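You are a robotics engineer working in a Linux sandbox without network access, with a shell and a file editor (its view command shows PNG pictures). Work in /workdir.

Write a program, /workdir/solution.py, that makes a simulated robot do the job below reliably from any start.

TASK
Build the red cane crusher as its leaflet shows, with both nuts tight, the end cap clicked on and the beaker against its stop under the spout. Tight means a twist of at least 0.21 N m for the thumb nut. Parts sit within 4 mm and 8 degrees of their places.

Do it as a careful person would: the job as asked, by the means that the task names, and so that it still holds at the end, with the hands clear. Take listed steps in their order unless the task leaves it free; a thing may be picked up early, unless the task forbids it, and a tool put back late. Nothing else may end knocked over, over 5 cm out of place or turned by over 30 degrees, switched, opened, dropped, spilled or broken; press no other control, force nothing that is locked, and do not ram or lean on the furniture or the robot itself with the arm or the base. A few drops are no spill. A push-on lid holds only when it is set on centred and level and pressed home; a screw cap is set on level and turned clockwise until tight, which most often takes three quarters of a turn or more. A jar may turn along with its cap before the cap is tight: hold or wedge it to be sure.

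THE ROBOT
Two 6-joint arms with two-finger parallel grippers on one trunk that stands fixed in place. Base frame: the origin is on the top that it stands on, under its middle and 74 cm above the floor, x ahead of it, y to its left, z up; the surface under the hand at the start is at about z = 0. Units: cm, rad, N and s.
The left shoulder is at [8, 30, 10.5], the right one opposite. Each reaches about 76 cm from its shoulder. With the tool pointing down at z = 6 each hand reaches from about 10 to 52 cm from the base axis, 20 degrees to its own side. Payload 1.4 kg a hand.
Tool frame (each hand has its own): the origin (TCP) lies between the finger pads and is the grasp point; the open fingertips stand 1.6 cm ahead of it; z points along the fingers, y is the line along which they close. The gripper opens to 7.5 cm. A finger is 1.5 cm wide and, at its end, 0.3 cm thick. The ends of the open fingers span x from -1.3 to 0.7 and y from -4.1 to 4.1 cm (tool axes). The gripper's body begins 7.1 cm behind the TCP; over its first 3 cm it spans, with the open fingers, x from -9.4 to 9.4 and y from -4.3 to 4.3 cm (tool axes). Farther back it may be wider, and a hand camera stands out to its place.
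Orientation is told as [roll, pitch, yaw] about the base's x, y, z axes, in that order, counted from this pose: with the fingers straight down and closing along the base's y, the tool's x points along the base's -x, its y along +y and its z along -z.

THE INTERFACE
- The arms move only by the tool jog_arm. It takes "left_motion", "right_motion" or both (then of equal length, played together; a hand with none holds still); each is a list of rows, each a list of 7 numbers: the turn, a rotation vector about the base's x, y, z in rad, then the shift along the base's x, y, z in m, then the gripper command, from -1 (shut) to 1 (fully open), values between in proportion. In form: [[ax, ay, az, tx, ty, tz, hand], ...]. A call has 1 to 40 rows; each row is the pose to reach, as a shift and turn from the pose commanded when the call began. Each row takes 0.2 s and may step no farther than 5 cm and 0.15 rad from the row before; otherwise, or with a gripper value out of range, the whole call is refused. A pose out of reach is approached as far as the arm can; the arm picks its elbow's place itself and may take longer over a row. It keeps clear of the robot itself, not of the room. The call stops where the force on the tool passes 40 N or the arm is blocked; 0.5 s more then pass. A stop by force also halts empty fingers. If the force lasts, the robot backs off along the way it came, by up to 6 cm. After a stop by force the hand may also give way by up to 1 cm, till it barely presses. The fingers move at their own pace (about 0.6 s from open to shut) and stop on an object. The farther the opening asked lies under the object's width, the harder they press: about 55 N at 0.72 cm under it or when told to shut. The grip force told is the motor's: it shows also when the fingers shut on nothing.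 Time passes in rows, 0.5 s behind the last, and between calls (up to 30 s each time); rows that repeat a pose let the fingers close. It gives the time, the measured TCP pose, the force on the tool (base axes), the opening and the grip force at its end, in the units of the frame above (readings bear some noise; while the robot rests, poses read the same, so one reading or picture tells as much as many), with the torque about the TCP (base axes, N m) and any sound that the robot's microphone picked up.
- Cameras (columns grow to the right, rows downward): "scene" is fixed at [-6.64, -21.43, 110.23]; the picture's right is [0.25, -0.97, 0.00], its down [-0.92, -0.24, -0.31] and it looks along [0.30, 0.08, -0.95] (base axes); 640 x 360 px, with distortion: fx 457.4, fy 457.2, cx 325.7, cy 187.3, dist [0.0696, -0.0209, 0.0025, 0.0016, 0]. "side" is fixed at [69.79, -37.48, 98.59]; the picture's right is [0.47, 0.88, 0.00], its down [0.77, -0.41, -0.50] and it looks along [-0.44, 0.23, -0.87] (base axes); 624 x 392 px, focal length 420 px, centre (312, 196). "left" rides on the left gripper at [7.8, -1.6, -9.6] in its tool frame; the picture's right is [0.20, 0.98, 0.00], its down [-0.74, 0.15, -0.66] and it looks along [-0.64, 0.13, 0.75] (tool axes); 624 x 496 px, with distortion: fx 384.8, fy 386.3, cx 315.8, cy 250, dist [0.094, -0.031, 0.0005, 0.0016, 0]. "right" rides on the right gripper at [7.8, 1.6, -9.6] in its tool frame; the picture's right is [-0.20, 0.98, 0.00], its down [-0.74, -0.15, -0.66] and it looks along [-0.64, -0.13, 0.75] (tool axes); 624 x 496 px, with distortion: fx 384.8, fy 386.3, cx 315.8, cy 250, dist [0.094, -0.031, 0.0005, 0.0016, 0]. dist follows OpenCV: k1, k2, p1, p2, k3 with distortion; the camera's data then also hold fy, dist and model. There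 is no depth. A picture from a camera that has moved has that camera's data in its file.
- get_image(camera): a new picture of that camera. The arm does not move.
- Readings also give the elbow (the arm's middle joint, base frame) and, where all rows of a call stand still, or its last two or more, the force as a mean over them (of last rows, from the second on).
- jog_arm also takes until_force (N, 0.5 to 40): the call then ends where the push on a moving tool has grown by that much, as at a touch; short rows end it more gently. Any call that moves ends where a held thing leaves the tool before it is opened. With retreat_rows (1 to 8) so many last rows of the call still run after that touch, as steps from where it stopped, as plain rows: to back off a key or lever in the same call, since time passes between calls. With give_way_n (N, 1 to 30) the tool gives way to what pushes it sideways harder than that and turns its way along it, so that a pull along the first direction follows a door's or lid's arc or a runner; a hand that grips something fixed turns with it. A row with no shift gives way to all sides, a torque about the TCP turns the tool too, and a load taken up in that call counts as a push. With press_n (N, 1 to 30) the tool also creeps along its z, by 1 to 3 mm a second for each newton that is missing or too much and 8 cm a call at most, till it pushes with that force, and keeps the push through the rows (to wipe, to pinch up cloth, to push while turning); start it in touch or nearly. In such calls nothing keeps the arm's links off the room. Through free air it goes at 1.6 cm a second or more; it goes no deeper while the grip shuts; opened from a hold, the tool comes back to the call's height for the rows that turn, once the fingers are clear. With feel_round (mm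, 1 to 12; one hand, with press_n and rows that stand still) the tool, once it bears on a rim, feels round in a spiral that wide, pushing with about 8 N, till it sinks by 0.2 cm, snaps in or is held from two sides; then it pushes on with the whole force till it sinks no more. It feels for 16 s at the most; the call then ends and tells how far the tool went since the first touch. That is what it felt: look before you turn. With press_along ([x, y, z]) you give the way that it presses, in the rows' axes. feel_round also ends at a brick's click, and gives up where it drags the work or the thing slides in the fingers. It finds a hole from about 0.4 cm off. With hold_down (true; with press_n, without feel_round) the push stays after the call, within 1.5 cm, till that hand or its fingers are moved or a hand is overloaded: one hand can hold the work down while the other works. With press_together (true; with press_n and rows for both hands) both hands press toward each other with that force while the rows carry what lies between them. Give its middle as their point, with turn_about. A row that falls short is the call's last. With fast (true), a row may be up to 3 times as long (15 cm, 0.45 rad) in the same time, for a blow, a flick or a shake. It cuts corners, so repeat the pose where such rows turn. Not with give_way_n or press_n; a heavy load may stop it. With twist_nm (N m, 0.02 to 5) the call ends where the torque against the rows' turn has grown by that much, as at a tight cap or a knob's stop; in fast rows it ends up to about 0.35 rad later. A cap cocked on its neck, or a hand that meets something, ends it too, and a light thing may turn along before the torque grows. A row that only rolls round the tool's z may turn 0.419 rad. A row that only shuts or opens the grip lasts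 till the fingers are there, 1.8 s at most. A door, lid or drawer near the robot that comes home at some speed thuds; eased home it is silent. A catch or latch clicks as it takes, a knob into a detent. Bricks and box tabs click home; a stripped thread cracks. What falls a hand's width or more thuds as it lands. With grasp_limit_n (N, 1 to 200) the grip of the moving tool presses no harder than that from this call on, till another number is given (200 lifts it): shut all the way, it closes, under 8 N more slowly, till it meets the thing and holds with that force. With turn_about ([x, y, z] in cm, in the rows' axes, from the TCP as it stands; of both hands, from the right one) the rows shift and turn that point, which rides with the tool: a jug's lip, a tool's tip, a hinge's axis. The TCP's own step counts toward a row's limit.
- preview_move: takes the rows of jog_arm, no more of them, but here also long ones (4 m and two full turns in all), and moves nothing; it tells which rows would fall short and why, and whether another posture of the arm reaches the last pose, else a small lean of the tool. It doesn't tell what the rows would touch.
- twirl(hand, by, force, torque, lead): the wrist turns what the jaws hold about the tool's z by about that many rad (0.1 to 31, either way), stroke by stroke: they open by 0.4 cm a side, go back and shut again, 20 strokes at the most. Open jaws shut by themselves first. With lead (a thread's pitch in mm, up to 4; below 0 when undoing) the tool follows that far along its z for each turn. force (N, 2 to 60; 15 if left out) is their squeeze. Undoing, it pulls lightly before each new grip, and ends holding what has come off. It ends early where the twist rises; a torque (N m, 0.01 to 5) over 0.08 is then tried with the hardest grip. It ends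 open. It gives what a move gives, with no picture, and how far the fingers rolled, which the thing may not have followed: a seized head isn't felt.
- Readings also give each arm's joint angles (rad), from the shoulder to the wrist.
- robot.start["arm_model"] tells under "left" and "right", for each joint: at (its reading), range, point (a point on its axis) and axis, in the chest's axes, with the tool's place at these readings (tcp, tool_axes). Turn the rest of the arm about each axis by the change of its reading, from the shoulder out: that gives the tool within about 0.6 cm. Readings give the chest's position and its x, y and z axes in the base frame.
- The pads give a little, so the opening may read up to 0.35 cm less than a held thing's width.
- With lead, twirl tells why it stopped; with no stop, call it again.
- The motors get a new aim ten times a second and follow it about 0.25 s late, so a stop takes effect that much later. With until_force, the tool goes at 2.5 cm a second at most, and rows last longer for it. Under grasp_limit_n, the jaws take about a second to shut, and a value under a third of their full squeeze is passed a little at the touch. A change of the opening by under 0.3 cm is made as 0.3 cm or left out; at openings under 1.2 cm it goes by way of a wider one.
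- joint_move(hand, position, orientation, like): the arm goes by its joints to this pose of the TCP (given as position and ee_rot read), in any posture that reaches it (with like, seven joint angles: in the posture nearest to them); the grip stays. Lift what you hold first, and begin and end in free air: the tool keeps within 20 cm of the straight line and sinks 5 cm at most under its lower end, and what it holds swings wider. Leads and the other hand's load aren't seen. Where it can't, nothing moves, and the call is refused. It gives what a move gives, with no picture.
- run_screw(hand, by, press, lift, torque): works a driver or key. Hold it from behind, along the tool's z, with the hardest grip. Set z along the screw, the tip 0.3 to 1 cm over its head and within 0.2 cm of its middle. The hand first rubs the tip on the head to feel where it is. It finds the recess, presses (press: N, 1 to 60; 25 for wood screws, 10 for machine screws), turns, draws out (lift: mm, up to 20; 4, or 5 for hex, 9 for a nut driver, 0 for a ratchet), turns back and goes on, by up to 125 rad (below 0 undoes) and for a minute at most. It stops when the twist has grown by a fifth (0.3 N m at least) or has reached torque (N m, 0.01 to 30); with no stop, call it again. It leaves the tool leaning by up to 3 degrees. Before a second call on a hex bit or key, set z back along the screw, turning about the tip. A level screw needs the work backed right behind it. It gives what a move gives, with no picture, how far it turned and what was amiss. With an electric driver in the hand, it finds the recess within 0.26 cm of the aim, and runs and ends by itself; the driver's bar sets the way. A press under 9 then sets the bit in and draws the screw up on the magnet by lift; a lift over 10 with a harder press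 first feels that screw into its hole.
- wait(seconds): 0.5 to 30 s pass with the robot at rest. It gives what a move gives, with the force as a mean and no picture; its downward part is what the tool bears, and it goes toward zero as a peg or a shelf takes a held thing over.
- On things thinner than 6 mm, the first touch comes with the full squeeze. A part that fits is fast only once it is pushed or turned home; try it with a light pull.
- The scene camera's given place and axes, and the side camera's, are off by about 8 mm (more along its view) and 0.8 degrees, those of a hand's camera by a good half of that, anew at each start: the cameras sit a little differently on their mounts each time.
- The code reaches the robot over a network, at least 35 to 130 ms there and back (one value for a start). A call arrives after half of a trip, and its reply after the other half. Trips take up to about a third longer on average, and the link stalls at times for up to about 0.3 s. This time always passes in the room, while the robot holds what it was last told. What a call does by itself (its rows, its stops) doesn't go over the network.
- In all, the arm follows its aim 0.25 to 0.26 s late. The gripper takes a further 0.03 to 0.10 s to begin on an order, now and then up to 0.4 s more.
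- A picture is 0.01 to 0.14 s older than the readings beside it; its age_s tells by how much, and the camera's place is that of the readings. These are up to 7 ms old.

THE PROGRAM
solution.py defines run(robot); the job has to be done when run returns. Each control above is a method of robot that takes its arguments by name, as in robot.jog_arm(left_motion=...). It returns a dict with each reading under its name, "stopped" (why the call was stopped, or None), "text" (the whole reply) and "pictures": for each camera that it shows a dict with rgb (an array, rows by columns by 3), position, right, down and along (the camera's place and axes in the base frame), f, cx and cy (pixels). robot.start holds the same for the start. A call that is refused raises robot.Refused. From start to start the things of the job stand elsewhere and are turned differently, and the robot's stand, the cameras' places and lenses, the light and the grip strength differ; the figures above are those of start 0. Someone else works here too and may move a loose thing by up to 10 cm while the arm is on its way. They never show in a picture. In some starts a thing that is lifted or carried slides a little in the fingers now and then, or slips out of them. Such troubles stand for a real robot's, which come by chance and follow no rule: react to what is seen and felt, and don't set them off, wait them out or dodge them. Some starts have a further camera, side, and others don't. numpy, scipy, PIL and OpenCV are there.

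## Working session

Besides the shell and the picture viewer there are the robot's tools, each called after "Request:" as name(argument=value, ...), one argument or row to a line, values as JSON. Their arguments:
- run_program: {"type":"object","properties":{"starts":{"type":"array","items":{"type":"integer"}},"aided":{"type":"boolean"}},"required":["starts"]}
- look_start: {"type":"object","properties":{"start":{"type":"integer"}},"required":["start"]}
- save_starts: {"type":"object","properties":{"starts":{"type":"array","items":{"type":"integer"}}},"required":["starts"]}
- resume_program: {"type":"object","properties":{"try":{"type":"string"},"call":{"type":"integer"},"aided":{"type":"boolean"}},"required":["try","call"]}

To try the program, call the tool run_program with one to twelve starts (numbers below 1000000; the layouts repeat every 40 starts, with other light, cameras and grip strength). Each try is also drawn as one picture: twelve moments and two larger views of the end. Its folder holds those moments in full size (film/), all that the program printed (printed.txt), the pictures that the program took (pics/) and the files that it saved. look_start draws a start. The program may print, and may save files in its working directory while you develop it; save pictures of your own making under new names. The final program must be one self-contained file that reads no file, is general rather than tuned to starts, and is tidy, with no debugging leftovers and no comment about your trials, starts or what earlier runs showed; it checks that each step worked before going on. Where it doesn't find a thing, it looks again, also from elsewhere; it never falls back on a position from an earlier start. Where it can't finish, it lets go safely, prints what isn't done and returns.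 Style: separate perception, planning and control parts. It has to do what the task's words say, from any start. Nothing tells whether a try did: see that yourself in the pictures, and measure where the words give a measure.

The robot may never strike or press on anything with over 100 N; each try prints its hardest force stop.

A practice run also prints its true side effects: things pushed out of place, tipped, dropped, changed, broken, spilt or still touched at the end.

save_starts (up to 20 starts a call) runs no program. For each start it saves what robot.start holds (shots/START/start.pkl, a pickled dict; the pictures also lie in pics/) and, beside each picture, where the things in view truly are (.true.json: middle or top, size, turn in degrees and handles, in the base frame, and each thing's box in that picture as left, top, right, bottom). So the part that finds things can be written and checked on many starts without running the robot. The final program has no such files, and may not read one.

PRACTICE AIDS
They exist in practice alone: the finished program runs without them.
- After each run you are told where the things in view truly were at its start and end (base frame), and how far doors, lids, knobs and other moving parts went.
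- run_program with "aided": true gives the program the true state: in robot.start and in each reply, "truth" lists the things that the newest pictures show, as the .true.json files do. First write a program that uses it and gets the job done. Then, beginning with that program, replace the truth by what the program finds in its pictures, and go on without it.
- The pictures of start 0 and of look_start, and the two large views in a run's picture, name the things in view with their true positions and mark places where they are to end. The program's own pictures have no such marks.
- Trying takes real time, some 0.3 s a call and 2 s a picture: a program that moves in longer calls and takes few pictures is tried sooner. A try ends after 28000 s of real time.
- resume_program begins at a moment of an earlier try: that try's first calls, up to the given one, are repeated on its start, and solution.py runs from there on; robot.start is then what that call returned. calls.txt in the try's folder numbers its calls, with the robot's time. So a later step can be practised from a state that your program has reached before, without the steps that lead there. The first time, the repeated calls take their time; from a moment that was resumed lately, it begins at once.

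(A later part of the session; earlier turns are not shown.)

```bash
cd /workdir && cat src/j_scout.py
```

```text
def cells(xs, ys, z=2.0):
    """Points over a part of the table, but for the robot's feet."""
    points = Chart(xs, ys, 3.0).points(z).reshape(-1, 3)
    return points[np.min([norm(points[:, :2] - foot) for foot in ((0, 0), (6, 30), (6, -30))], 0) > 6]


class Scout(Hands):
    """Looks round with the hands' cameras till it knows where everything is."""

    def look(self, hand, *wishes, tries=300):
        """Takes pictures for wishes, each told as points, number of views, distances and earlier pictures."""
        if hand in self.held:
            return []
        space, lens, screens, pictures = self.space(hand), self.drive.lenses[hand], self.scene.screens(), []
        views = [q for points, count, distances, earlier in wishes
                 for q in plan_views(space, lens, points, count, distances, self.rng, screens, earlier, tries)]
        for q in in_short_order(self.drive.joints(hand), views):
            with contextlib.suppress(Trouble):
                self.go(hand, q, FULL_OPENING)
                pictures.append(self.picture(hand))
        return pictures

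    def survey(self):
        """Calibrates the arms and finds the base, the fixtures and the parts."""
        for hand in HANDS:
            across = heading(np.pi / 2 - SIDE[hand] * self.drive.joints(hand)[0])
            self.drive.reach(hand, nudged(self.drive.tool(hand), np.r_[-0.45 * across, -2, 0, 13]), 10.0)
        pictures, scene = [], self.scene
        for turn in range(3):
            try:
                self.sweep(pictures, ("right", "left") if turn % 2 == 0 else ("left", "right"))
                calibration = self.calibrate(pictures)
                break
            except SETBACKS:
                if turn == 2:
                    raise
        find_fixtures(scene, pictures, calibration.points[calibration.sure])
        self.unseen, spots = [], find_plain_parts(scene, pictures, *self.table())
        level = [part for part in scene.parts if part.kind is not GEAR and abs(part.frame.at[2, 2]) > 0.9999]
        calibration.anchor([scene.base] + level, (3, 3, 2.5, 2, 1.6))
        self.examine(spots, pictures)
        if scene.missing():
            self.search(*self.table(), pictures)

    def sweep(self, pictures, order):
        """Adds pictures from high up, by each hand in turn, of the base, the leaflet and that hand's side."""
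        self.park(order[1])
        pictures += self.look(order[0], (cells((18, 42), (-25, 36), 8.0), 4, (36, 55), ()))
        x, y = find_tray(pictures)[:2, 3]
        leaflet = np.array([(50 + z / 2, y + along, z) for along in range(-4, 30, 5) for z in (3, 10, 17, 24)])
        for hand in order:
            count, side = (14, (y - 2, y + 61)) if hand == "left" else (11, (y - 56, y + 12))
            self.park(OTHER[hand])
            pictures += self.look(hand, (cells((x - 7, x + 7), (y - 8, y + 8), 8.0), 4, (24, 48), ()),
                                  (leaflet, 4, (26, 55), ()), (cells((5, 57), side), count, (26, 48), pictures),
                                  tries=500)

    def calibrate(self, pictures):
        calibration = Calibration(self.arms, pictures)
        for picture in pictures:
            postures = {picture.hand: self.arms[picture.hand].true_joints(picture.read), OTHER[picture.hand]: PARK}
            picture.place_robot([self.arms[h].balls(q, hand_balls(h, FULL_OPENING)) for h, q in postures.items()])
        base = Part(BASE, Frame(find_base(pictures), None))
        calibration.anchor([base], (20, 10, 5, 3, 3, 3, 3, 3, 3, 2.5, 2.5, 2))
        self.scene.base, self.scene.wood = base, wood_hues(pictures)
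        for picture in pictures:
            picture.frame.cov = None
        return calibration

    def beware(self, spots=None):
        """Keeps the hands over whatever may stand unseen, anywhere or at the given spots."""
        tall = ({*ROLLS} & {*self.scene.missing()} if spots is None
                else any(sign == "thick" and kinds_at(self.scene, sign, spot) for sign, spot in spots))
        self.floor = 15.0 if tall else 8.0

    def close_views(self, spot, pictures, count):
        """Adds to the pictures till so many show a spot from near by; returns those that do."""
        screens, near = self.scene.screens(), self.floor + 8
        points = spot + np.r_[2.5 * heading(np.arange(5) * 2 * np.pi / 5), [Z]]

        def good():
            return [picture for picture in pictures if norm(picture.eye() - spot) < near + 12
                    and picture.shows(points, 15).mean() > 0.8
                    and unhidden(points, picture.eye(), screens).mean() > 0.6]

        for hand, enough in zip(sorted(HANDS, key=lambda h: -SIDE[h] * spot[1]), (count, 2)):
            if len(good()) < enough:
                if norm(self.drive.balls(OTHER[hand])[0] - spot).min() < 25:
                    self.park(OTHER[hand])
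                pictures += self.look(hand, (points, count - len(good()), (near, near + 10), good()), tries=150)
        return good()

    def inspect(self, spot, kinds, pictures, count=3):
        """Finds out from close views which of the kinds lies at a spot."""
        views = self.close_views(spot, pictures, count)
        views += [each for each in best_views(pictures, spot, 2.0, 3, self.scene.screens()) if each not in views]
        match = identify(self.scene, views, spot, kinds, True)
        if match.fit < 0.85:
            match = max(match, identify(self.scene, views, spot, kinds, False))
        log("inspect", spot, len(pictures), len(views), match.part and match.part.kind.name, match.evidence, match.fit)
        return match

    def examine(self, spots, pictures, most=20):
        """Inspects spots at which missing parts may lie; the doubtful ones last and twice."""
        scene, tried, doubtful = self.scene, [], []
        for sign, spot in spots:
            self.beware(spots)
            kinds = [kind for kind in kinds_at(scene, sign, spot)
                     if all(norm(spot - at) > 1.6 or kind not in those for at, those in tried)]
            if kinds and len(tried) < most:
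                tried.append((spot, kinds))
                match = self.inspect(spot, kinds, pictures)
                if match.fit > 0.55:
                    little, much = (130, 175) if match.part.kind.shape.size > 4 else (60, 145)
                    if not (accept(scene, match, 0.86, little) or accept(scene, match, 0.7, much)):
                        doubtful.append(match)
        for match in sorted(doubtful, reverse=True):
            if has_room(scene, match.part) and not by_a_foot(match.part.middle()):
                kinds = [kind for kind in scene.missing() if match.part.kind.signs[0] in kind.signs]
                match = self.inspect(match.part.middle(), kinds, pictures, 5)
                if not accept(scene, match, 0.68, 60):
                    accept(scene, match, 0.55, 200)
        self.floor = 0.0

    def search(self, xs, ys, pictures, on_crusher=False):
        """Looks over a zone afresh for the missing parts."""
        self.beware()
        points = cells(xs, ys)
        for hand in HANDS:
            mine = points[SIDE[hand] * (points[:, 1] - self.scene.base.frame.at[1, 3] / 2) > -4]
            if len(mine) > len(points) / 4:
                self.park(OTHER[hand])
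                pictures += self.look(hand, (mine, min(4 + len(mine) // 40, 12), (25, 42), pictures))
        self.examine(find_plain_parts(self.scene, pictures, xs, ys, on_crusher), pictures)

    def retrieve(self, needed):
        """Seeks a lost part where it was last known and round there; a kind that is needed, all over the table."""
        scene, pictures = self.scene, []
        if self.last_seen:
            (kind, (x, y, _)), self.last_seen = self.last_seen, None
            self.examine([(kind.signs[0], np.r_[x, y, scene.ground(np.r_[x, y, 0]) + 1.2])], pictures)
            if kind in scene.missing():
                self.search((max(x - 15, 0), x + 15), (y - 15, y + 15), pictures, True)
            if kind in scene.missing():
                self.search(*self.table(), pictures, True)
        elif not scene.loose(needed):
            self.search(*self.table(), pictures, True)

    def view(self, thing, distances, count=2):
        """Fresh pictures of a thing, by the nearer hand if it is free."""
        middle, pictures = thing.middle(), []
        points = middle + 1.15 * (carry(thing.frame.world(), thing.kind.corners[::3]) - middle)
        for hand in sorted(HANDS, key=lambda each: -SIDE[each] * middle[1]):
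            if len(pictures) < count and hand not in self.held:
                self.park(OTHER[hand])
                pictures += self.look(hand, (points, count, distances, ()), tries=150)
        return pictures

    def check_base(self):
        """Looks whether the base stands where it did, and finds it if it does not."""
        base, before = self.scene.base, self.scene.base.frame.at
        pictures = self.view(base, (30, 45))
        if pictures and find_crusher(self.scene, pictures)[base][0] < 0.42:
            base.frame.at = before
            find_base_again(self.scene, self.view(base, (38, 52), 5))

    def table(self):
        """The spans of x and y in which parts may lie."""
        return (3, 60), self.scene.base.frame.at[1, 3] + np.array([-58, 62])
```

```bash
cd /workdir && cat src/h_path.py src/h_plan.py
```

```text
# ======================================================================================================================
# Planning
# ======================================================================================================================

def least_gaps(middles, radii, others, sizes):
    """For each posture, the least gap between its balls and other balls; worked out in blocks, to spare memory."""
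    own, gaps = dot(middles, middles)[..., None], []
    for part in np.array_split(np.arange(len(sizes)), min(own.size * len(sizes) // 200000 + 1, len(sizes))):
        some = others[..., part, :]
        apart = own + dot(some, some)[..., None, :] - 2 * middles @ np.swapaxes(some, -1, -2)
        gaps.append((np.sqrt(np.maximum(apart, 0)) - radii[:, None] - sizes[part]).min((1, 2)))
    return np.min(gaps, 0)


class Space:
    """What one arm, with the balls that ride on its tool, has to keep clear of."""

    def __init__(self, arm, riding, solids, other_arm=(np.full((1, 3), 999.0), np.ones(1)), floor=0.0):
        self.arm, self.riding, self.other_arm, self.floor = arm, riding, other_arm, floor
        solids = list(solids) + GUARDED
        self.at, self.half = np.array([s.at for s in solids]), np.array([s.half for s in solids])
        self.round = np.array([s.round for s in solids])
        self.is_trunk = np.arange(len(solids)) >= len(solids) - len(GUARDED)
        cells = np.unique(np.floor(riding[:, :3] / 7 + 0.5), axis=0, return_inverse=True)[1].ravel()
        ends = len(riding) + np.cumsum([0] + [len(LINK_BALLS[link]) for link in (3, 2, 1)])
        self.groups = [np.flatnonzero(cells == k) for k in range(cells.max() + 1)]
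        self.groups += [np.arange(a, b) for a, b in zip(ends, ends[1:])]

    def _distances(self, points, which):
        p = np.abs((points - self.at[which, None, :3, 3]) @ self.at[which, :3, :3])
        is_round = self.round[which, None]
        d = np.stack([np.where(is_round, np.hypot(p[..., 0], p[..., 1]), p[..., 0]),
                      np.where(is_round, -99, p[..., 1]), p[..., 2]], -1) - self.half[which, None]
        return norm(np.maximum(d, 0)) + np.minimum(d.max(-1), 0)

    def clearance(self, q, enough=4.0, slope=0.0):
        """The least gap in each posture, told up to `enough`. The robot's own parts count as larger than they are.
        With a slope, gaps count the less the farther from the fingertips they lie."""
        q = np.atleast_2d(q)
        gap = np.full(len(q), -9.0)
        valid = self.arm.room(q) > 0
        if valid.any():
            gap[valid] = np.concatenate([self._gaps(part, enough, slope)
                                         for part in np.array_split(q[valid], valid.sum() // 300 + 1)])
        return gap

    def _gaps(self, q, enough, slope):
        points, radii = self.arm.balls(q, self.riding)
        far = np.r_[norm(self.riding[:, :3]), np.full(len(radii) - len(self.riding), 30.0)]
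        radii = radii + slope * np.maximum(far - 2.5, 0)
        wrist, upper, shy = self.groups[-3], self.groups[-1], self.arm.shy
        hand = np.arange(wrist[-1] + 1)
        gap = np.minimum(enough, (points[:, hand, 2] - radii[hand]).min(1) - self.floor)
        for group in self.groups:
            middles = points[:, group].mean(1)
            reach = (norm(points[0, group] - middles[0]) + radii[group]).max()
            pad = (1.2 + shy[BODY]) * (self.is_trunk & self.round)
            near = self._distances(middles, slice(None)) - pad[:, None] < reach + gap
            which, posture = np.nonzero(near & ~(self.is_trunk & (group is upper))[:, None])
            found = self._distances(points[posture[:, None], group], which) - radii[group]
            np.minimum.at(gap, posture, found.min(1) - pad[which])
        large = np.flatnonzero(radii > 0.45)
        lower = large[large <= wrist[-1]]
        from_upper_arm = least_gaps(points[:, lower], radii[lower], points[:, upper], radii[upper]) - 1.4 - shy[BODY]
        from_other_arm = least_gaps(points[:, large], radii[large], *self.other_arm) - 2.8 - shy[OTHER_ARM]
        gap = np.min([gap, from_upper_arm, from_other_arm], 0)
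        ahead = dot(points[:, wrist].mean(1) - self.arm.foot()[:3, 3], heading(-self.arm.side * q[:, 0]))
        return np.where(ahead > 11.5, gap, -9.0)

    def line_is_free(self, a, b, margin):
        sweep = np.abs(b - a) @ [50, 45, 40, 24, 17, 13]
        share = np.linspace(0, 1, int(sweep / 2.5) + 2)[:, None]
        return all(self.clearance(a + (b - a) * part, margin + 0.1).min() >= margin
                   for part in (share[len(share) // 8::4], share) if len(part))

    def way_out(self, q, wanted, rng):
        """Postures that lead from a tight place to one with a `wanted` gap, in short moves that come no nearer."""
        way, gap = [q], self.clearance(q)[0]
        for _ in range(5):
            if gap >= wanted:
                break
            tool = self.arm.tool(way[-1])
            plain = unit([Z, Z - tool[:3, 2], -tool[:3, 2]])
            shifts = unit(np.r_[plain, plain, plain, plain[rng.integers(3, size=51)] + rng.normal(0, 0.7, (51, 3))])
            shifts *= np.r_[np.repeat((2.0, 4.5, 7.5), 3), rng.uniform(1, 7, 51)][:, None]
            turns = rng.normal(0, 0.07, (60, 3)) * (np.arange(60) >= 30)[:, None]
            ends = self.arm.joints_for(nudged(tool, np.c_[turns, shifts]))
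            ends = ends[self.arm.room(ends) > 0.02]
            along = way[-1] + (ends - way[-1]) * np.array([0.07, 0.2, 0.35, 0.5, 0.65, 0.8, 1])[:, None, None]
            gaps = self.clearance(along.reshape(-1, 6), wanted + 0.3).reshape(7, -1)
            merit = gaps.mean(0) + gaps[-1] - 2 * travel_between(ends, way[-1])
            usable = np.flatnonzero((gaps.min(0) > min(gap - 0.03, 0.8 * gap)) & (gaps[-1] > gap + 0.1))
            if len(usable):
                best = usable[(merit + 3 * np.minimum(gaps.min(0) - gap, 0))[usable].argmax()]
                way, gap = way + [ends[best]], gaps[-1, best]
        return way

    def path(self, start, goal, rng):
        """Postures from start to goal between which the joints may go straight."""
        ends = self.clearance(np.array([start, goal])).min()
        for margin in (2.2, 1.3, 0.6):
            least = min(margin, ends - 0.1)
            if least < margin and margin > 1.5 and ends > 1.4:
                continue
            if self.line_is_free(start, goal, least):
                return [start, goal]
            way = self._grow(start, goal, least, rng)
            if way:
                return self._shorten(way, least)
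        raise Trouble(f"no free way for the {self.arm.hand} arm")

    def low_way(self, start, goal, rng, count=700):
        """Postures from start to goal that keep a load low for as much of the way as they can, or None."""
        margin = min(1.8, self.clearance([start, goal]).min() - 0.1)
        ends, shares = self.arm.tool(np.array([start, goal]))[:, :3, 3], rng.random((count, 1))
        tools = self.arm.tool(start + (goal - start) * np.clip(shares + rng.normal(0, 0.2, (count, 1)), 0, 1))
        tools[:, :3, 3] = ends[0] + (ends[1] - ends[0]) * shares + rng.normal(0, 4, (count, 3))
        tools[:, 2, 3] = ends[:, 2].min() + (np.ptp(ends[:, 2]) + 8) * rng.random(count) ** 2
        q = self.arm.joints_for(tools)
        q = np.r_[[start, goal], q[self.clearance(q, margin + 1) > margin + 0.5][:160]]
        heights = np.maximum(self.arm.tool((q + q[:, None]) / 2)[..., 2, 3] - ends[:, 2].min(), 0) + 2
        risks = (travel_between(q, q[:, None]) ** 1.25 + 0.12) * heights
        is_free = functools.cache(lambda a, b: self.line_is_free(q[a], q[b], margin))
        for _ in range(200):
            onward, way = dijkstra(risks, indices=1, return_predecessors=True)[1], [0]
            while way[-1] != 1 and onward[way[-1]] >= 0:
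                way.append(onward[way[-1]])
            blocked = [edge for edge in zip(way, way[1:]) if not is_free(*edge)]
            if not blocked:
                return list(q[way]) if way[-1] == 1 else None
            for edge in blocked:
                risks[edge] = risks[edge[::-1]] = 0
        return None

    def _grow(self, start, goal, margin, rng):
        weights = np.array([2.0, 2.0, 1.7, 1.0, 0.7, 0.4])
        trees = [([start], [-1]), ([goal], [-1])]
        for _ in range(12):
            samples = start + (goal - start) * rng.uniform(-0.1, 1.1, (40, 1)) + rng.normal(0, 0.3, (40, 6))
            samples[:, 1:4] -= rng.uniform(0, 1, (40, 1)) * [0.3, 0.45, 0.0]
            for sample in samples[self.clearance(samples) > margin + 0.5][:14]:
                joined = []
                for nodes, parents in trees:
                    for k in np.argsort(norm((np.array(nodes) - sample) * weights))[:2]:
                        if self.line_is_free(nodes[k], sample, margin):
                            nodes.append(sample)
                            parents.append(k)
                            joined.append(len(nodes) - 1)
                            break
                if len(joined) == 2:
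                    halves = [[], []]
                    for half, (nodes, parents), k in zip(halves, trees, joined):
                        while k >= 0:
                            half.append(nodes[k])
                            k = parents[k]
                    return halves[0][::-1] + halves[1][1:]
        return None

    def _shorten(self, way, margin):
        k = 1
        while k < len(way) - 1:
            if self.line_is_free(way[k - 1], way[k + 1], margin):
                del way[k]
                continue
            middle = (way[k - 1] + way[k + 1]) / 2
            for share in (0.6, 0.3):
                tried = way[k] + share * (middle - way[k])
                if all(self.line_is_free(tried, way[k + d], margin) for d in (-1, 1)):
                    way[k] = tried
                    break
            k += 1
        return way


def travel_between(a, b):
    return norm((a - b) * [2.0, 2.0, 1.7, 1.0, 0.7, 0.5])


def view_postures(space, points, distances, rng, count):
    """Free postures, drawn at random, in which the arm's camera looks at one of the points past the fingers."""
    arm, many = space.arm, 60 * count
    turns = rng.uniform([-np.pi, -1.5, -0.5], [np.pi, 0.8, 0.5], (many, 3))
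    axes = rot_about(Z, turns[:, 0]) @ rot_about(Y, turns[:, 1]) @ rot_about(X, turns[:, 2]) @ TOOL_DOWN
    rays = unit(rng.uniform([-0.2, -0.36, 1], [0.2, -0.1, 1], (many, 3))) @ arm.mount()[:3, :3].T
    sights = rays * rng.uniform(*distances, (many, 1)) + arm.mount()[:3, 3]
    q = arm.joints_for(pose(points[rng.integers(len(points), size=many)] - (axes @ sights[..., None])[..., 0], axes))
    q = q[arm.room(q) > 0.07][:6 * count]
    return q[space.clearance(q) > 2.3][:count]


def imagined(space, lens, posture, other_arm):
    """The picture, but for its pixels, that an arm's camera would take in a posture."""
    arm = space.arm
    balls = arm.balls(posture, space.riding), other_arm
    return Picture(lens, arm.hand, posture, Frame(arm.tool(posture) @ arm.mount(), None), balls)


def plan_views(space, lens, points, count, distances, rng, screens, earlier, tries):
    """Postures from which the arm's camera sees the points well, each from another side than the views before it.
    `earlier` are pictures that were taken already."""
    q = view_postures(space, points, distances, rng, tries)

    def sighting(picture):
        rays = picture.eye() - points
        seen = picture.shows(points, 25, 0.4)
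        seen[seen] = unhidden(points[seen], picture.eye(), screens)
        steep = np.clip(unit(rays)[:, 2] / 0.6, 0.15, 1)
        return seen * steep * np.minimum(1, 1.3 * distances[0] / norm(rays)) ** 1.5, unit(rays)

    if not len(q):
        return []
    quality, rays = (np.array(column) for column in zip(*[sighting(imagined(space, lens, posture, space.other_arm))
                                                         for posture in q]))
    known, chosen = np.zeros_like(quality), []
    taken = [sighting(picture) for picture in earlier]
    for _ in range(count):
        for good, ray in taken:
            known += good * (0.7 + 3 * np.exp((dot(rays, ray) - 1) / 0.08))
        merit = (quality / (1 + known) ** 1.5).mean(1)
        if merit.max() <= 0:
            break
        chosen.append(q[merit.argmax()])
        taken = [(quality[merit.argmax()], rays[merit.argmax()])]
    return chosen


def in_short_order(start, postures):
    ordered, left = [start], list(postures)
    while left:
        ordered.append(left.pop(int(np.argmin(travel_between(np.array(left), ordered[-1])))))
    return ordered[1:]


LEANS = np.arange(-180, 180, 7.5) * DEG
SLOPE = 0.04
LEG_EFFORT = 3.0
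GRAZE = 0.3


@functools.cache
def holds_for(kind, grip):
    """The tool's poses in a part's frame for a grip, by lean and by turn about its axis, and which of them keep the
    rest of the hand off the part."""
    down = np.c_[np.sin(LEANS), 0 * LEANS, np.cos(LEANS)]
    contact = np.tile([np.interp(grip.depth, (0, 1), (-0.3, 0.15)), 0, grip.depth], (len(LEANS), 1))
    if grip.past:
        ahead = down * np.sign(down[:, 2:]) * (np.abs(down[:, 2:]) > 0.2)
        farthest = (([[0.75, 0, FINGER_TIP], [-0.35, 0, FINGER_TIP]] - contact[0]) @ ahead.T).max(0)
        contact += ahead * (farthest - np.where(down[:, 2] > 0, *grip.past))[:, None]
    leaning = pose(axes=rot_about(Y, -LEANS) @ TOOL_DOWN) @ pose(-contact)
    holds = pose(grip.point) @ spin(np.arange(grip.turns) * 2 * np.pi / grip.turns) @ leaning[:, None]
    balls = np.r_[hand_balls("left", grip.width + 0.1), hand_balls("right", grip.width + 0.1)]
    points = carry(holds if kind.fold == 1 else holds[:, :1], balls[:, :3])
    gaps = np.min([solid.distance(points) for solid in kind.shape.rough], 0) - balls[:, 3]
    return holds, np.broadcast_to((gaps > np.where(balls[:, 2] < -6.6, 0.2, 0.0)).all(-1), holds.shape[:2])


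def closing_balls(hand, width):
    """The balls of a hand that is about to shut on a width, with those of its fingertips once it has."""
    shut = hand_balls(hand, width)
    return np.r_[hand_balls(hand, min(width + 0.7, FULL_OPENING)), shut[shut[:, 2] > 0]]


def edge_on(kind, holds):
    """The effort that it adds to holds if the hand's camera sees the plate edge on from them."""
    heights = carry(holds, [(7.8, 0, -9.6), (7.8, 0, -14.0)])[..., 2] - 0.4
    return 1.5 * ramp(-np.abs(heights), -3, -1).sum(-1) * (kind is PLATE)


@functools.cache
def passing_efforts(kind):
    """The effort of passing a flat part from each hold of either hand to each hold of the other."""
    balls = hand_balls("left", 0.0)
    balls = np.r_[balls[np.unique(np.round(balls[:, [0, 2]] / 2.2), axis=0, return_index=True)[1]], balls[:3]]
    holds, possible = (np.concatenate([holds_for(kind, grip)[k].reshape(-1, *shape) for grip in kind.grips])
                       for k, shape in enumerate([(4, 4), ()]))
    own = np.repeat([grip.effort / 2 + 1.5 * kind.mass * abs(grip.point[0]) for grip in kind.grips], 2 * len(LEANS))
< truncated lines 278-362 >
...., 2]
            possible = possible & (ends.min(-1) > 1) & (tools[..., 2, 2] < 0.2) & (np.abs(tools[..., 2, 1]) < 0.5)
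            lever = np.cross(carry(at, self.kind.centre) - carry(at, grip.point), Z)
            strain = 0.098 * self.kind.mass * np.abs(tools[..., :3, 1] @ lever)
            swing = 15 * strain + 8 * ramp(strain, 0.06, 0.11) * (self.kind is not PLATE)
            found[hand, grip] = np.where(possible, grip.effort / 2 + swing + edge_on(self.kind, holds), np.inf)
            found[hand, grip][possible] += posture_efforts(space, tools[possible], shifts)
        return found

    def _merged(self, efforts):
        """Efforts in one row; a round part's holds that differ only by their turn count as one."""
        return np.concatenate([each.ravel() if self.kind.fold == 1 else each.min(1) for each in efforts.values()])

    def _with_leeway(self, efforts):
        """Efforts that allow for a part which comes to lie a little differently in the fingers."""
        if self.kind.fold != 1:
            turned = ndimage.maximum_filter1d(efforts, 3, 1, mode="wrap")
            efforts = turned if self.kind is GEAR else (efforts + np.minimum(turned, efforts + 6)) / 2
        leant = ndimage.maximum_filter1d(efforts, 3, 0, mode="wrap")
        return (2 * efforts + np.minimum(leant, efforts + 3)) / 3

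    def first_leg(self, seat):
        taking = self.efforts(self.start, (0 * Z, way_off(self.scene, self.part)))
        direct = self.efforts(self.scene.base.frame.at @ pose(seat.place), way_in(self.scene, seat))
        direct = self._merged({key: self._with_leeway(each) for key, each in direct.items()})
        take = self._merged(taking)
        if np.isinf(take).all() or np.isinf(direct).all():
            raise Trouble(f"no hand can take the {self.kind.name} " + ("there" if np.isinf(direct).all() else "up"))
        if self.kind is PLATE:
            return self._passes(taking, direct)
        onward, rests, via = direct, [None], np.zeros(len(direct), int)
        if (take + onward).min() > take.min() + direct.min() + LEG_EFFORT + 1.5:
            rests, puts, takes = zip((None, onward + np.inf, onward + np.inf), *self._rests())
            puts, takes, later = np.array(puts), np.array(takes), direct
            for _ in range(3):
                by_rest = puts + (takes + later).min(1, keepdims=True) + LEG_EFFORT
                later = np.minimum(later, by_rest.min(0))
            via = np.where(by_rest.min(0) < onward, by_rest.argmin(0), 0)
            onward = np.minimum(onward, by_rest.min(0))
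        best = int(np.argmin(take + onward))
        if np.isinf(take[best] + onward[best]):
            raise Trouble(f"no way to bring the {self.kind.name} to its seat")
        log("plan", self.kind.name, round(take[best], 1), round(onward[best], 1))
        return self._leg(taking, best, rests[via[best]], take[best] + onward[best])

    def _passes(self, taking, direct):
        """The first of the legs by which the part best goes from hand to hand till it is held as its seat asks."""
        passing, later = passing_efforts(self.kind), [direct]
        for _ in range(3):
            later.append(np.minimum(direct, (passing + later[-1]).min(1)))
        efforts = self._merged(taking) + later.pop()
        if np.isinf(efforts).all():
            raise Trouble(f"no way to bring the {self.kind.name} to its seat")
        index = efforts.argmin()
        first = last = self._leg(taking, index, None, efforts.min())
        while later and (passing[index] + later[-1]).min() < direct[index]:
            index = (passing[index] + later.pop()).argmin()
            last.then = self._leg(taking, index, None, 0.0)
            last = last.then
        return first

    def _leg(self, taking, best, rest, effort):
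        """The leg that begins with the hold at an index of the merged efforts."""
        for (hand, grip), efforts in taking.items():
            if best < (efforts.size if self.kind.fold == 1 else len(efforts)):
                index = np.unravel_index(best, efforts.shape) if self.kind.fold == 1 else (best, efforts[best].argmin())
                hold = inverse(self.part.frame.world()) @ self.start @ holds_for(self.kind, grip)[0][index]
                return Leg(self.part, hand, grip, hold, rest, effort)
            best -= efforts.size if self.kind.fold == 1 else len(efforts)

    def turning_leg(self, poses):
        """The leg in whose hold the part is best turned through poses, with as long a lever as may be."""
        each = [self.efforts(at, [0 * Z]) for at in poses]
        taking = {(hand, grip): sum(efforts[hand, grip] for efforts in each) + 60 / (1 + abs(grip.point[0]))
                  for hand, grip in self.spaces}
        if np.isinf(self._merged(taking)).all():
            raise Trouble(f"no hand can turn the {self.kind.name}")
        return self._leg(taking, self._merged(taking).argmin(), None, 0.0)

    def dragging_leg(self):
        """A leg that draws a lying roll by one of its ends a little way towards the robot."""
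        axis, balls = self.start[:3, 2], self.kind.balls
        shift = -4.5 * np.sign(axis[0]) * axis + 0.1 * Z
        middles = carry(self.start, balls[:, :3]) + shift
        free = abs(axis[0]) > 0.5 and all(np.all(solid.distance(middles) > 0.5 * balls[:, 3]) for solid in self.solids)
        taking = {(hand, grip): efforts + (0 if free and grip.width < 2 else np.inf)
                  for (hand, grip), efforts in self.efforts(self.start, (0 * Z, shift)).items()}
        leg = self._leg(taking, self._merged(taking).argmin(), None, self._merged(taking).min())
        leg.drag = shift
        return leg

    def grabbing_leg(self):
        """A leg that takes a small part across any of its sides, to set it down in the open."""
        yaws, leans, rolls, rises = lattice(np.arange(36) * np.pi / 18, LEANS[15:34], np.linspace(-0.4, 0.4, 5),
                                            (0, 0.3, 0.6)).T
        axes, middle = rot_about(Z, yaws) @ rot_about(Y, leans) @ rot_about(X, rolls) @ TOOL_DOWN, self.part.middle()
        corners, tools = carry(self.start, self.kind.corners), pose(middle - 0.9 * axes[..., 2], axes)
        tools[:, 2, 3] += rises
        widths = 2 * np.abs((corners - middle) @ axes[..., 1].T).max(0)
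        legs = []
        for hand in HANDS:
            space = self.space(hand, hand_balls(hand, widths.max() + 0.2))
            efforts = posture_efforts(space, tools, (0 * Z, way_off(self.scene, self.part)))
            efforts += 2 * widths + 4 * rises + 3 * np.abs(rolls) + 20
            k = efforts.argmin()
            grip = Grip(self.kind.shape.middle, widths[k] + 0.1, slack=widths[k] - 1.3)
            legs.append(Leg(self.part, hand, grip, inverse(self.part.frame.world()) @ tools[k], None, efforts[k]))
        return min(legs, key=lambda leg: leg.effort)

    def _rests(self):
        """The part's rests on the table, each with the efforts to let it go there and to take it up again."""
        for let_go, lying in rests_for(self.scene, self.part):
            falls = not np.allclose(let_go, lying)
            put = self._merged(self.efforts(let_go, [0.1 * Z]))
            take = self._merged(self.efforts(lying, [0.1 * Z])) if falls else put
            yield (let_go, lying), put + 0.3 + 0.5 * falls + 0.3 * (lying[2, 2] < 0.99), take + 0.3


def plan_leg(arms, scene, seat):
    """The first leg of the easiest way to fill a seat."""
    legs, trouble = [], Lost(f"no {seat.kind.name} is to be found")
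    for part in sorted(scene.loose(seat.kind),
                       key=lambda each: norm(each.middle() - scene.base.middle()) - 99 * each.frame.at[2, 2]):
        if not any(leg.effort < 4.5 for leg in legs):
            handling = Handling(arms, scene, part)
            try:
                legs.append(handling.first_leg(seat))
            except Trouble as latest:
                trouble = latest
            if part.kind.shape.size < 3 and all(leg.effort > 20 for leg in legs):
                legs.append(handling.grabbing_leg())
            if part.kind in ROLLS and all(leg.effort > 20 for leg in legs):
                legs.append(handling.dragging_leg())
    if all(np.isinf(leg.effort) for leg in legs):
        raise trouble
    return min(legs, key=lambda leg: leg.effort)


def rests_for(scene, part):
    """Poses in which a part may be let go on the table, each with the pose in which it then lies."""
    kind, tall = part.kind, standing(scene.solids([part]) + GUARDED)
    axis = X if kind.fold == 1 else Y
    for spot in free_spots(scene, tall, 8 if kind.fold == 1 else 5):
        for tilts, angle in itertools.product(kind.puts, np.arange(8) * np.pi / 4):
            if tilts[0] or not angle or kind.fold == 1:
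                turns = [rot_about(Z, angle) @ rot_about(axis, tilt * DEG) for tilt in tilts]
                rest = [kind.resting(turn, spot, spot[2] + 0.05) for turn in turns]
                corners = spot + 1.08 * (carry(rest[0], kind.corners) - spot)
                inside = carry(rest[0], kind.balls[:, :3])
                if (min((solid.distance(inside) - kind.balls[:, 3]).min() for solid in tall) > 1.4
                        and (kind.fold != 1 or np.abs(scene.ground(corners) - spot[2]).max() < 0.3)):
                    yield rest


def topples_for(scene, part, rng):
    """Like the rests, but with the part turned anyhow; those from which it topples least come first."""
    kind, turns = part.kind, Rotation.random(400, rng).as_matrix()
    heights = turns[:, 2] @ kind.centre - (kind.corners @ turns[:, 2].T).min(0)
    spots = free_spots(scene, standing(scene.solids([part]) + GUARDED), 4)
    for turn, spot in zip(turns[np.argsort(heights)], itertools.cycle(spots)):
        if kind is not PLATE or turn[2, 2] > 0.5:
            yield kind.resting(turn, spot, spot[2] + 0.05), kind.resting(rot_about(X, 30 * DEG), spot, spot[2])


def standing(solids):
    """The solids that stand out above the boards."""
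    return [solid for solid in solids if solid.at[2, 3] + solid.half @ np.abs(solid.at[2, :3]) > 1.5]


def free_spots(scene, tall, count):
    """Level places on the table with room for a hand round them, well apart from each other."""
    y = scene.base.frame.at[1, 3]
    points = Chart((12, 46), (y - 50, y + 52), 2.0).points(0.0).reshape(-1, 3)
    room = np.min([solid.distance(points + z * Z) for solid in tall for z in (1.5, 7)], 0)
    near = np.array([norm(points[:, :2] - (6, 30 * side)) for side in (1, -1)])
    merit = np.minimum(room, 11) - 0.25 * np.abs(near - 36).min(0) - 0.1 * np.maximum(near.max(0) - 50, 0)
    spots = []
    for k in np.argsort(-merit):
        if len(spots) < count and room[k] > 3.5 and all(norm(points[k, :2] - spot[:2]) > 11 for spot in spots):
            levels = scene.levels(points[k], 3.2)
            if len(levels) == 1:
                spots.append(np.r_[points[k, :2], levels])
    return spots


def follows(kind, before, after, point):
    """The motion of a part from one pose to another, a round one's turn about its axis left out."""
    if kind.fold == 1:
        return after @ inverse(before)
    start = carry(before, point)
    return shifted(turn_about(start, rot_onto(before[:3, 2], after[:3, 2])), carry(after, point) - start)


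def meeting_pose(spaces, holds, rng):
    """A part's pose in free air in which both hands can take their holds on it, and draw back from them."""
    def rooms(poses):
        return np.min([space.arm.room(space.arm.joints_for(poses @ holds[hand])) for hand, space in spaces.items()], 0)

    poses = pose(rng.uniform((18, -28, 10), (42, 28, 38), (60000, 3)), Rotation.random(60000, rng).as_matrix())
    for _ in range(2):
        poses = poses[np.argsort(-rooms(poses))[:400]]
        poses = np.r_[poses, nudged(poses.repeat(8, 0), rng.normal(0, [0.12] * 3 + [2] * 3, (3200, 6)))]
    poses = rng.permutation(poses[rooms(poses) > 0.15])[:800]
    efforts, q = np.zeros(len(poses)), {}
    for hand, space in spaces.items():
        q[hand] = space.arm.joints_for(poses @ holds[hand])
        efforts += 2 * ramp(-space.clearance(q[hand]), -4, -1.5)
        efforts += sum(posture_efforts(space, poses @ holds[hand] @ pose(-back * Z), [0 * Z]) for back in (0, 5)) / 2
    left, right = (spaces[hand].arm for hand in HANDS)
    for k in np.argsort(efforts)[:40]:
        beside = right.balls(q["right"][k], hand_balls("right", FULL_OPENING))
        if efforts[k] < 12 and Space(left, hand_balls("left", FULL_OPENING), [], beside).clearance(q["left"][k]) > 0.7:
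            log("meeting", len(poses), efforts[k], poses[k][:3, 3], poses[k][:3, 2])
            return poses[k]
    raise Trouble("the hands find no place to meet")


def side_views(space, lens, worker, points, eye, screens, present, rng):
    """The postures from which an arm's camera best sees points, across the line of sight from another eye."""
    middle = points.mean(0)
    q = np.r_[[present], view_postures(space, middle[None], (14, 42), rng, 150)]
    merits = []
    for posture in q:
        picture = imagined(space, lens, posture, worker)
        near = points + 1.2 * unit(picture.eye() - points)
        seen = picture.shows(near, 50, 0.1)
        seen[seen] = unhidden(near[seen], picture.eye(), screens)
        ray = picture.eye() - middle
        across = norm(np.cross(unit(ray), unit(eye - middle))) * ramp(unit(ray)[2], -0.1, 0.3)
        merits.append(seen.mean() ** 2 * (0.2 + across) / max(norm(ray), 18))
    merits[0] *= 1.4 * (space.clearance(present)[0] > 1.5)
    log("side view", np.max(merits) * 18, int(np.argmax(merits)))
    return [q[k] for k in np.argsort(merits)[:-4:-1] if merits[k] > 0.002]


def longest_stroke(space, at):
    """The tool's poses, in clockwise order, of the longest turn that an arm can give a nut; and its effort."""
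    holds, possible = holds_for(NUT, NUT.grips[0])
    turns, best = spin(-np.arange(48) * np.pi / 24), (np.inf, None)
    for hold in holds[possible[:, 0] & (np.abs(LEANS) < 1.1), 0]:
        tools = at @ turns @ hold
        efforts = np.tile(posture_efforts(space, tools, [0 * Z, 0.4 * Z]), 2)
        for count in range(3, 18):
            sums = np.convolve(efforts, np.ones(count), "valid")[:48] / count + 25 / count
            if sums.min() < best[0]:
                best = sums.min(), tools[(sums.argmin() + np.arange(count)) % 48]
    return best


def best_pose(arm, solids, in_tool, opening, poses, shifts):
    """The one of a held part's poses that the arm takes with the least effort, also when shifted from there."""
    space = Space(arm, hand_balls(arm.hand, min(opening + 0.6, FULL_OPENING)), solids)
    for short in (0.0, 0.15, 0.3):
        efforts = posture_efforts(space, poses @ inverse(in_tool), [shifts[0] + short * unit(shifts[-1]), *shifts[1:]])
        if np.isfinite(efforts).any():
            return poses[efforts.argmin()]
    raise Trouble(f"the {arm.hand} hand cannot bring the part there as it holds it")
```

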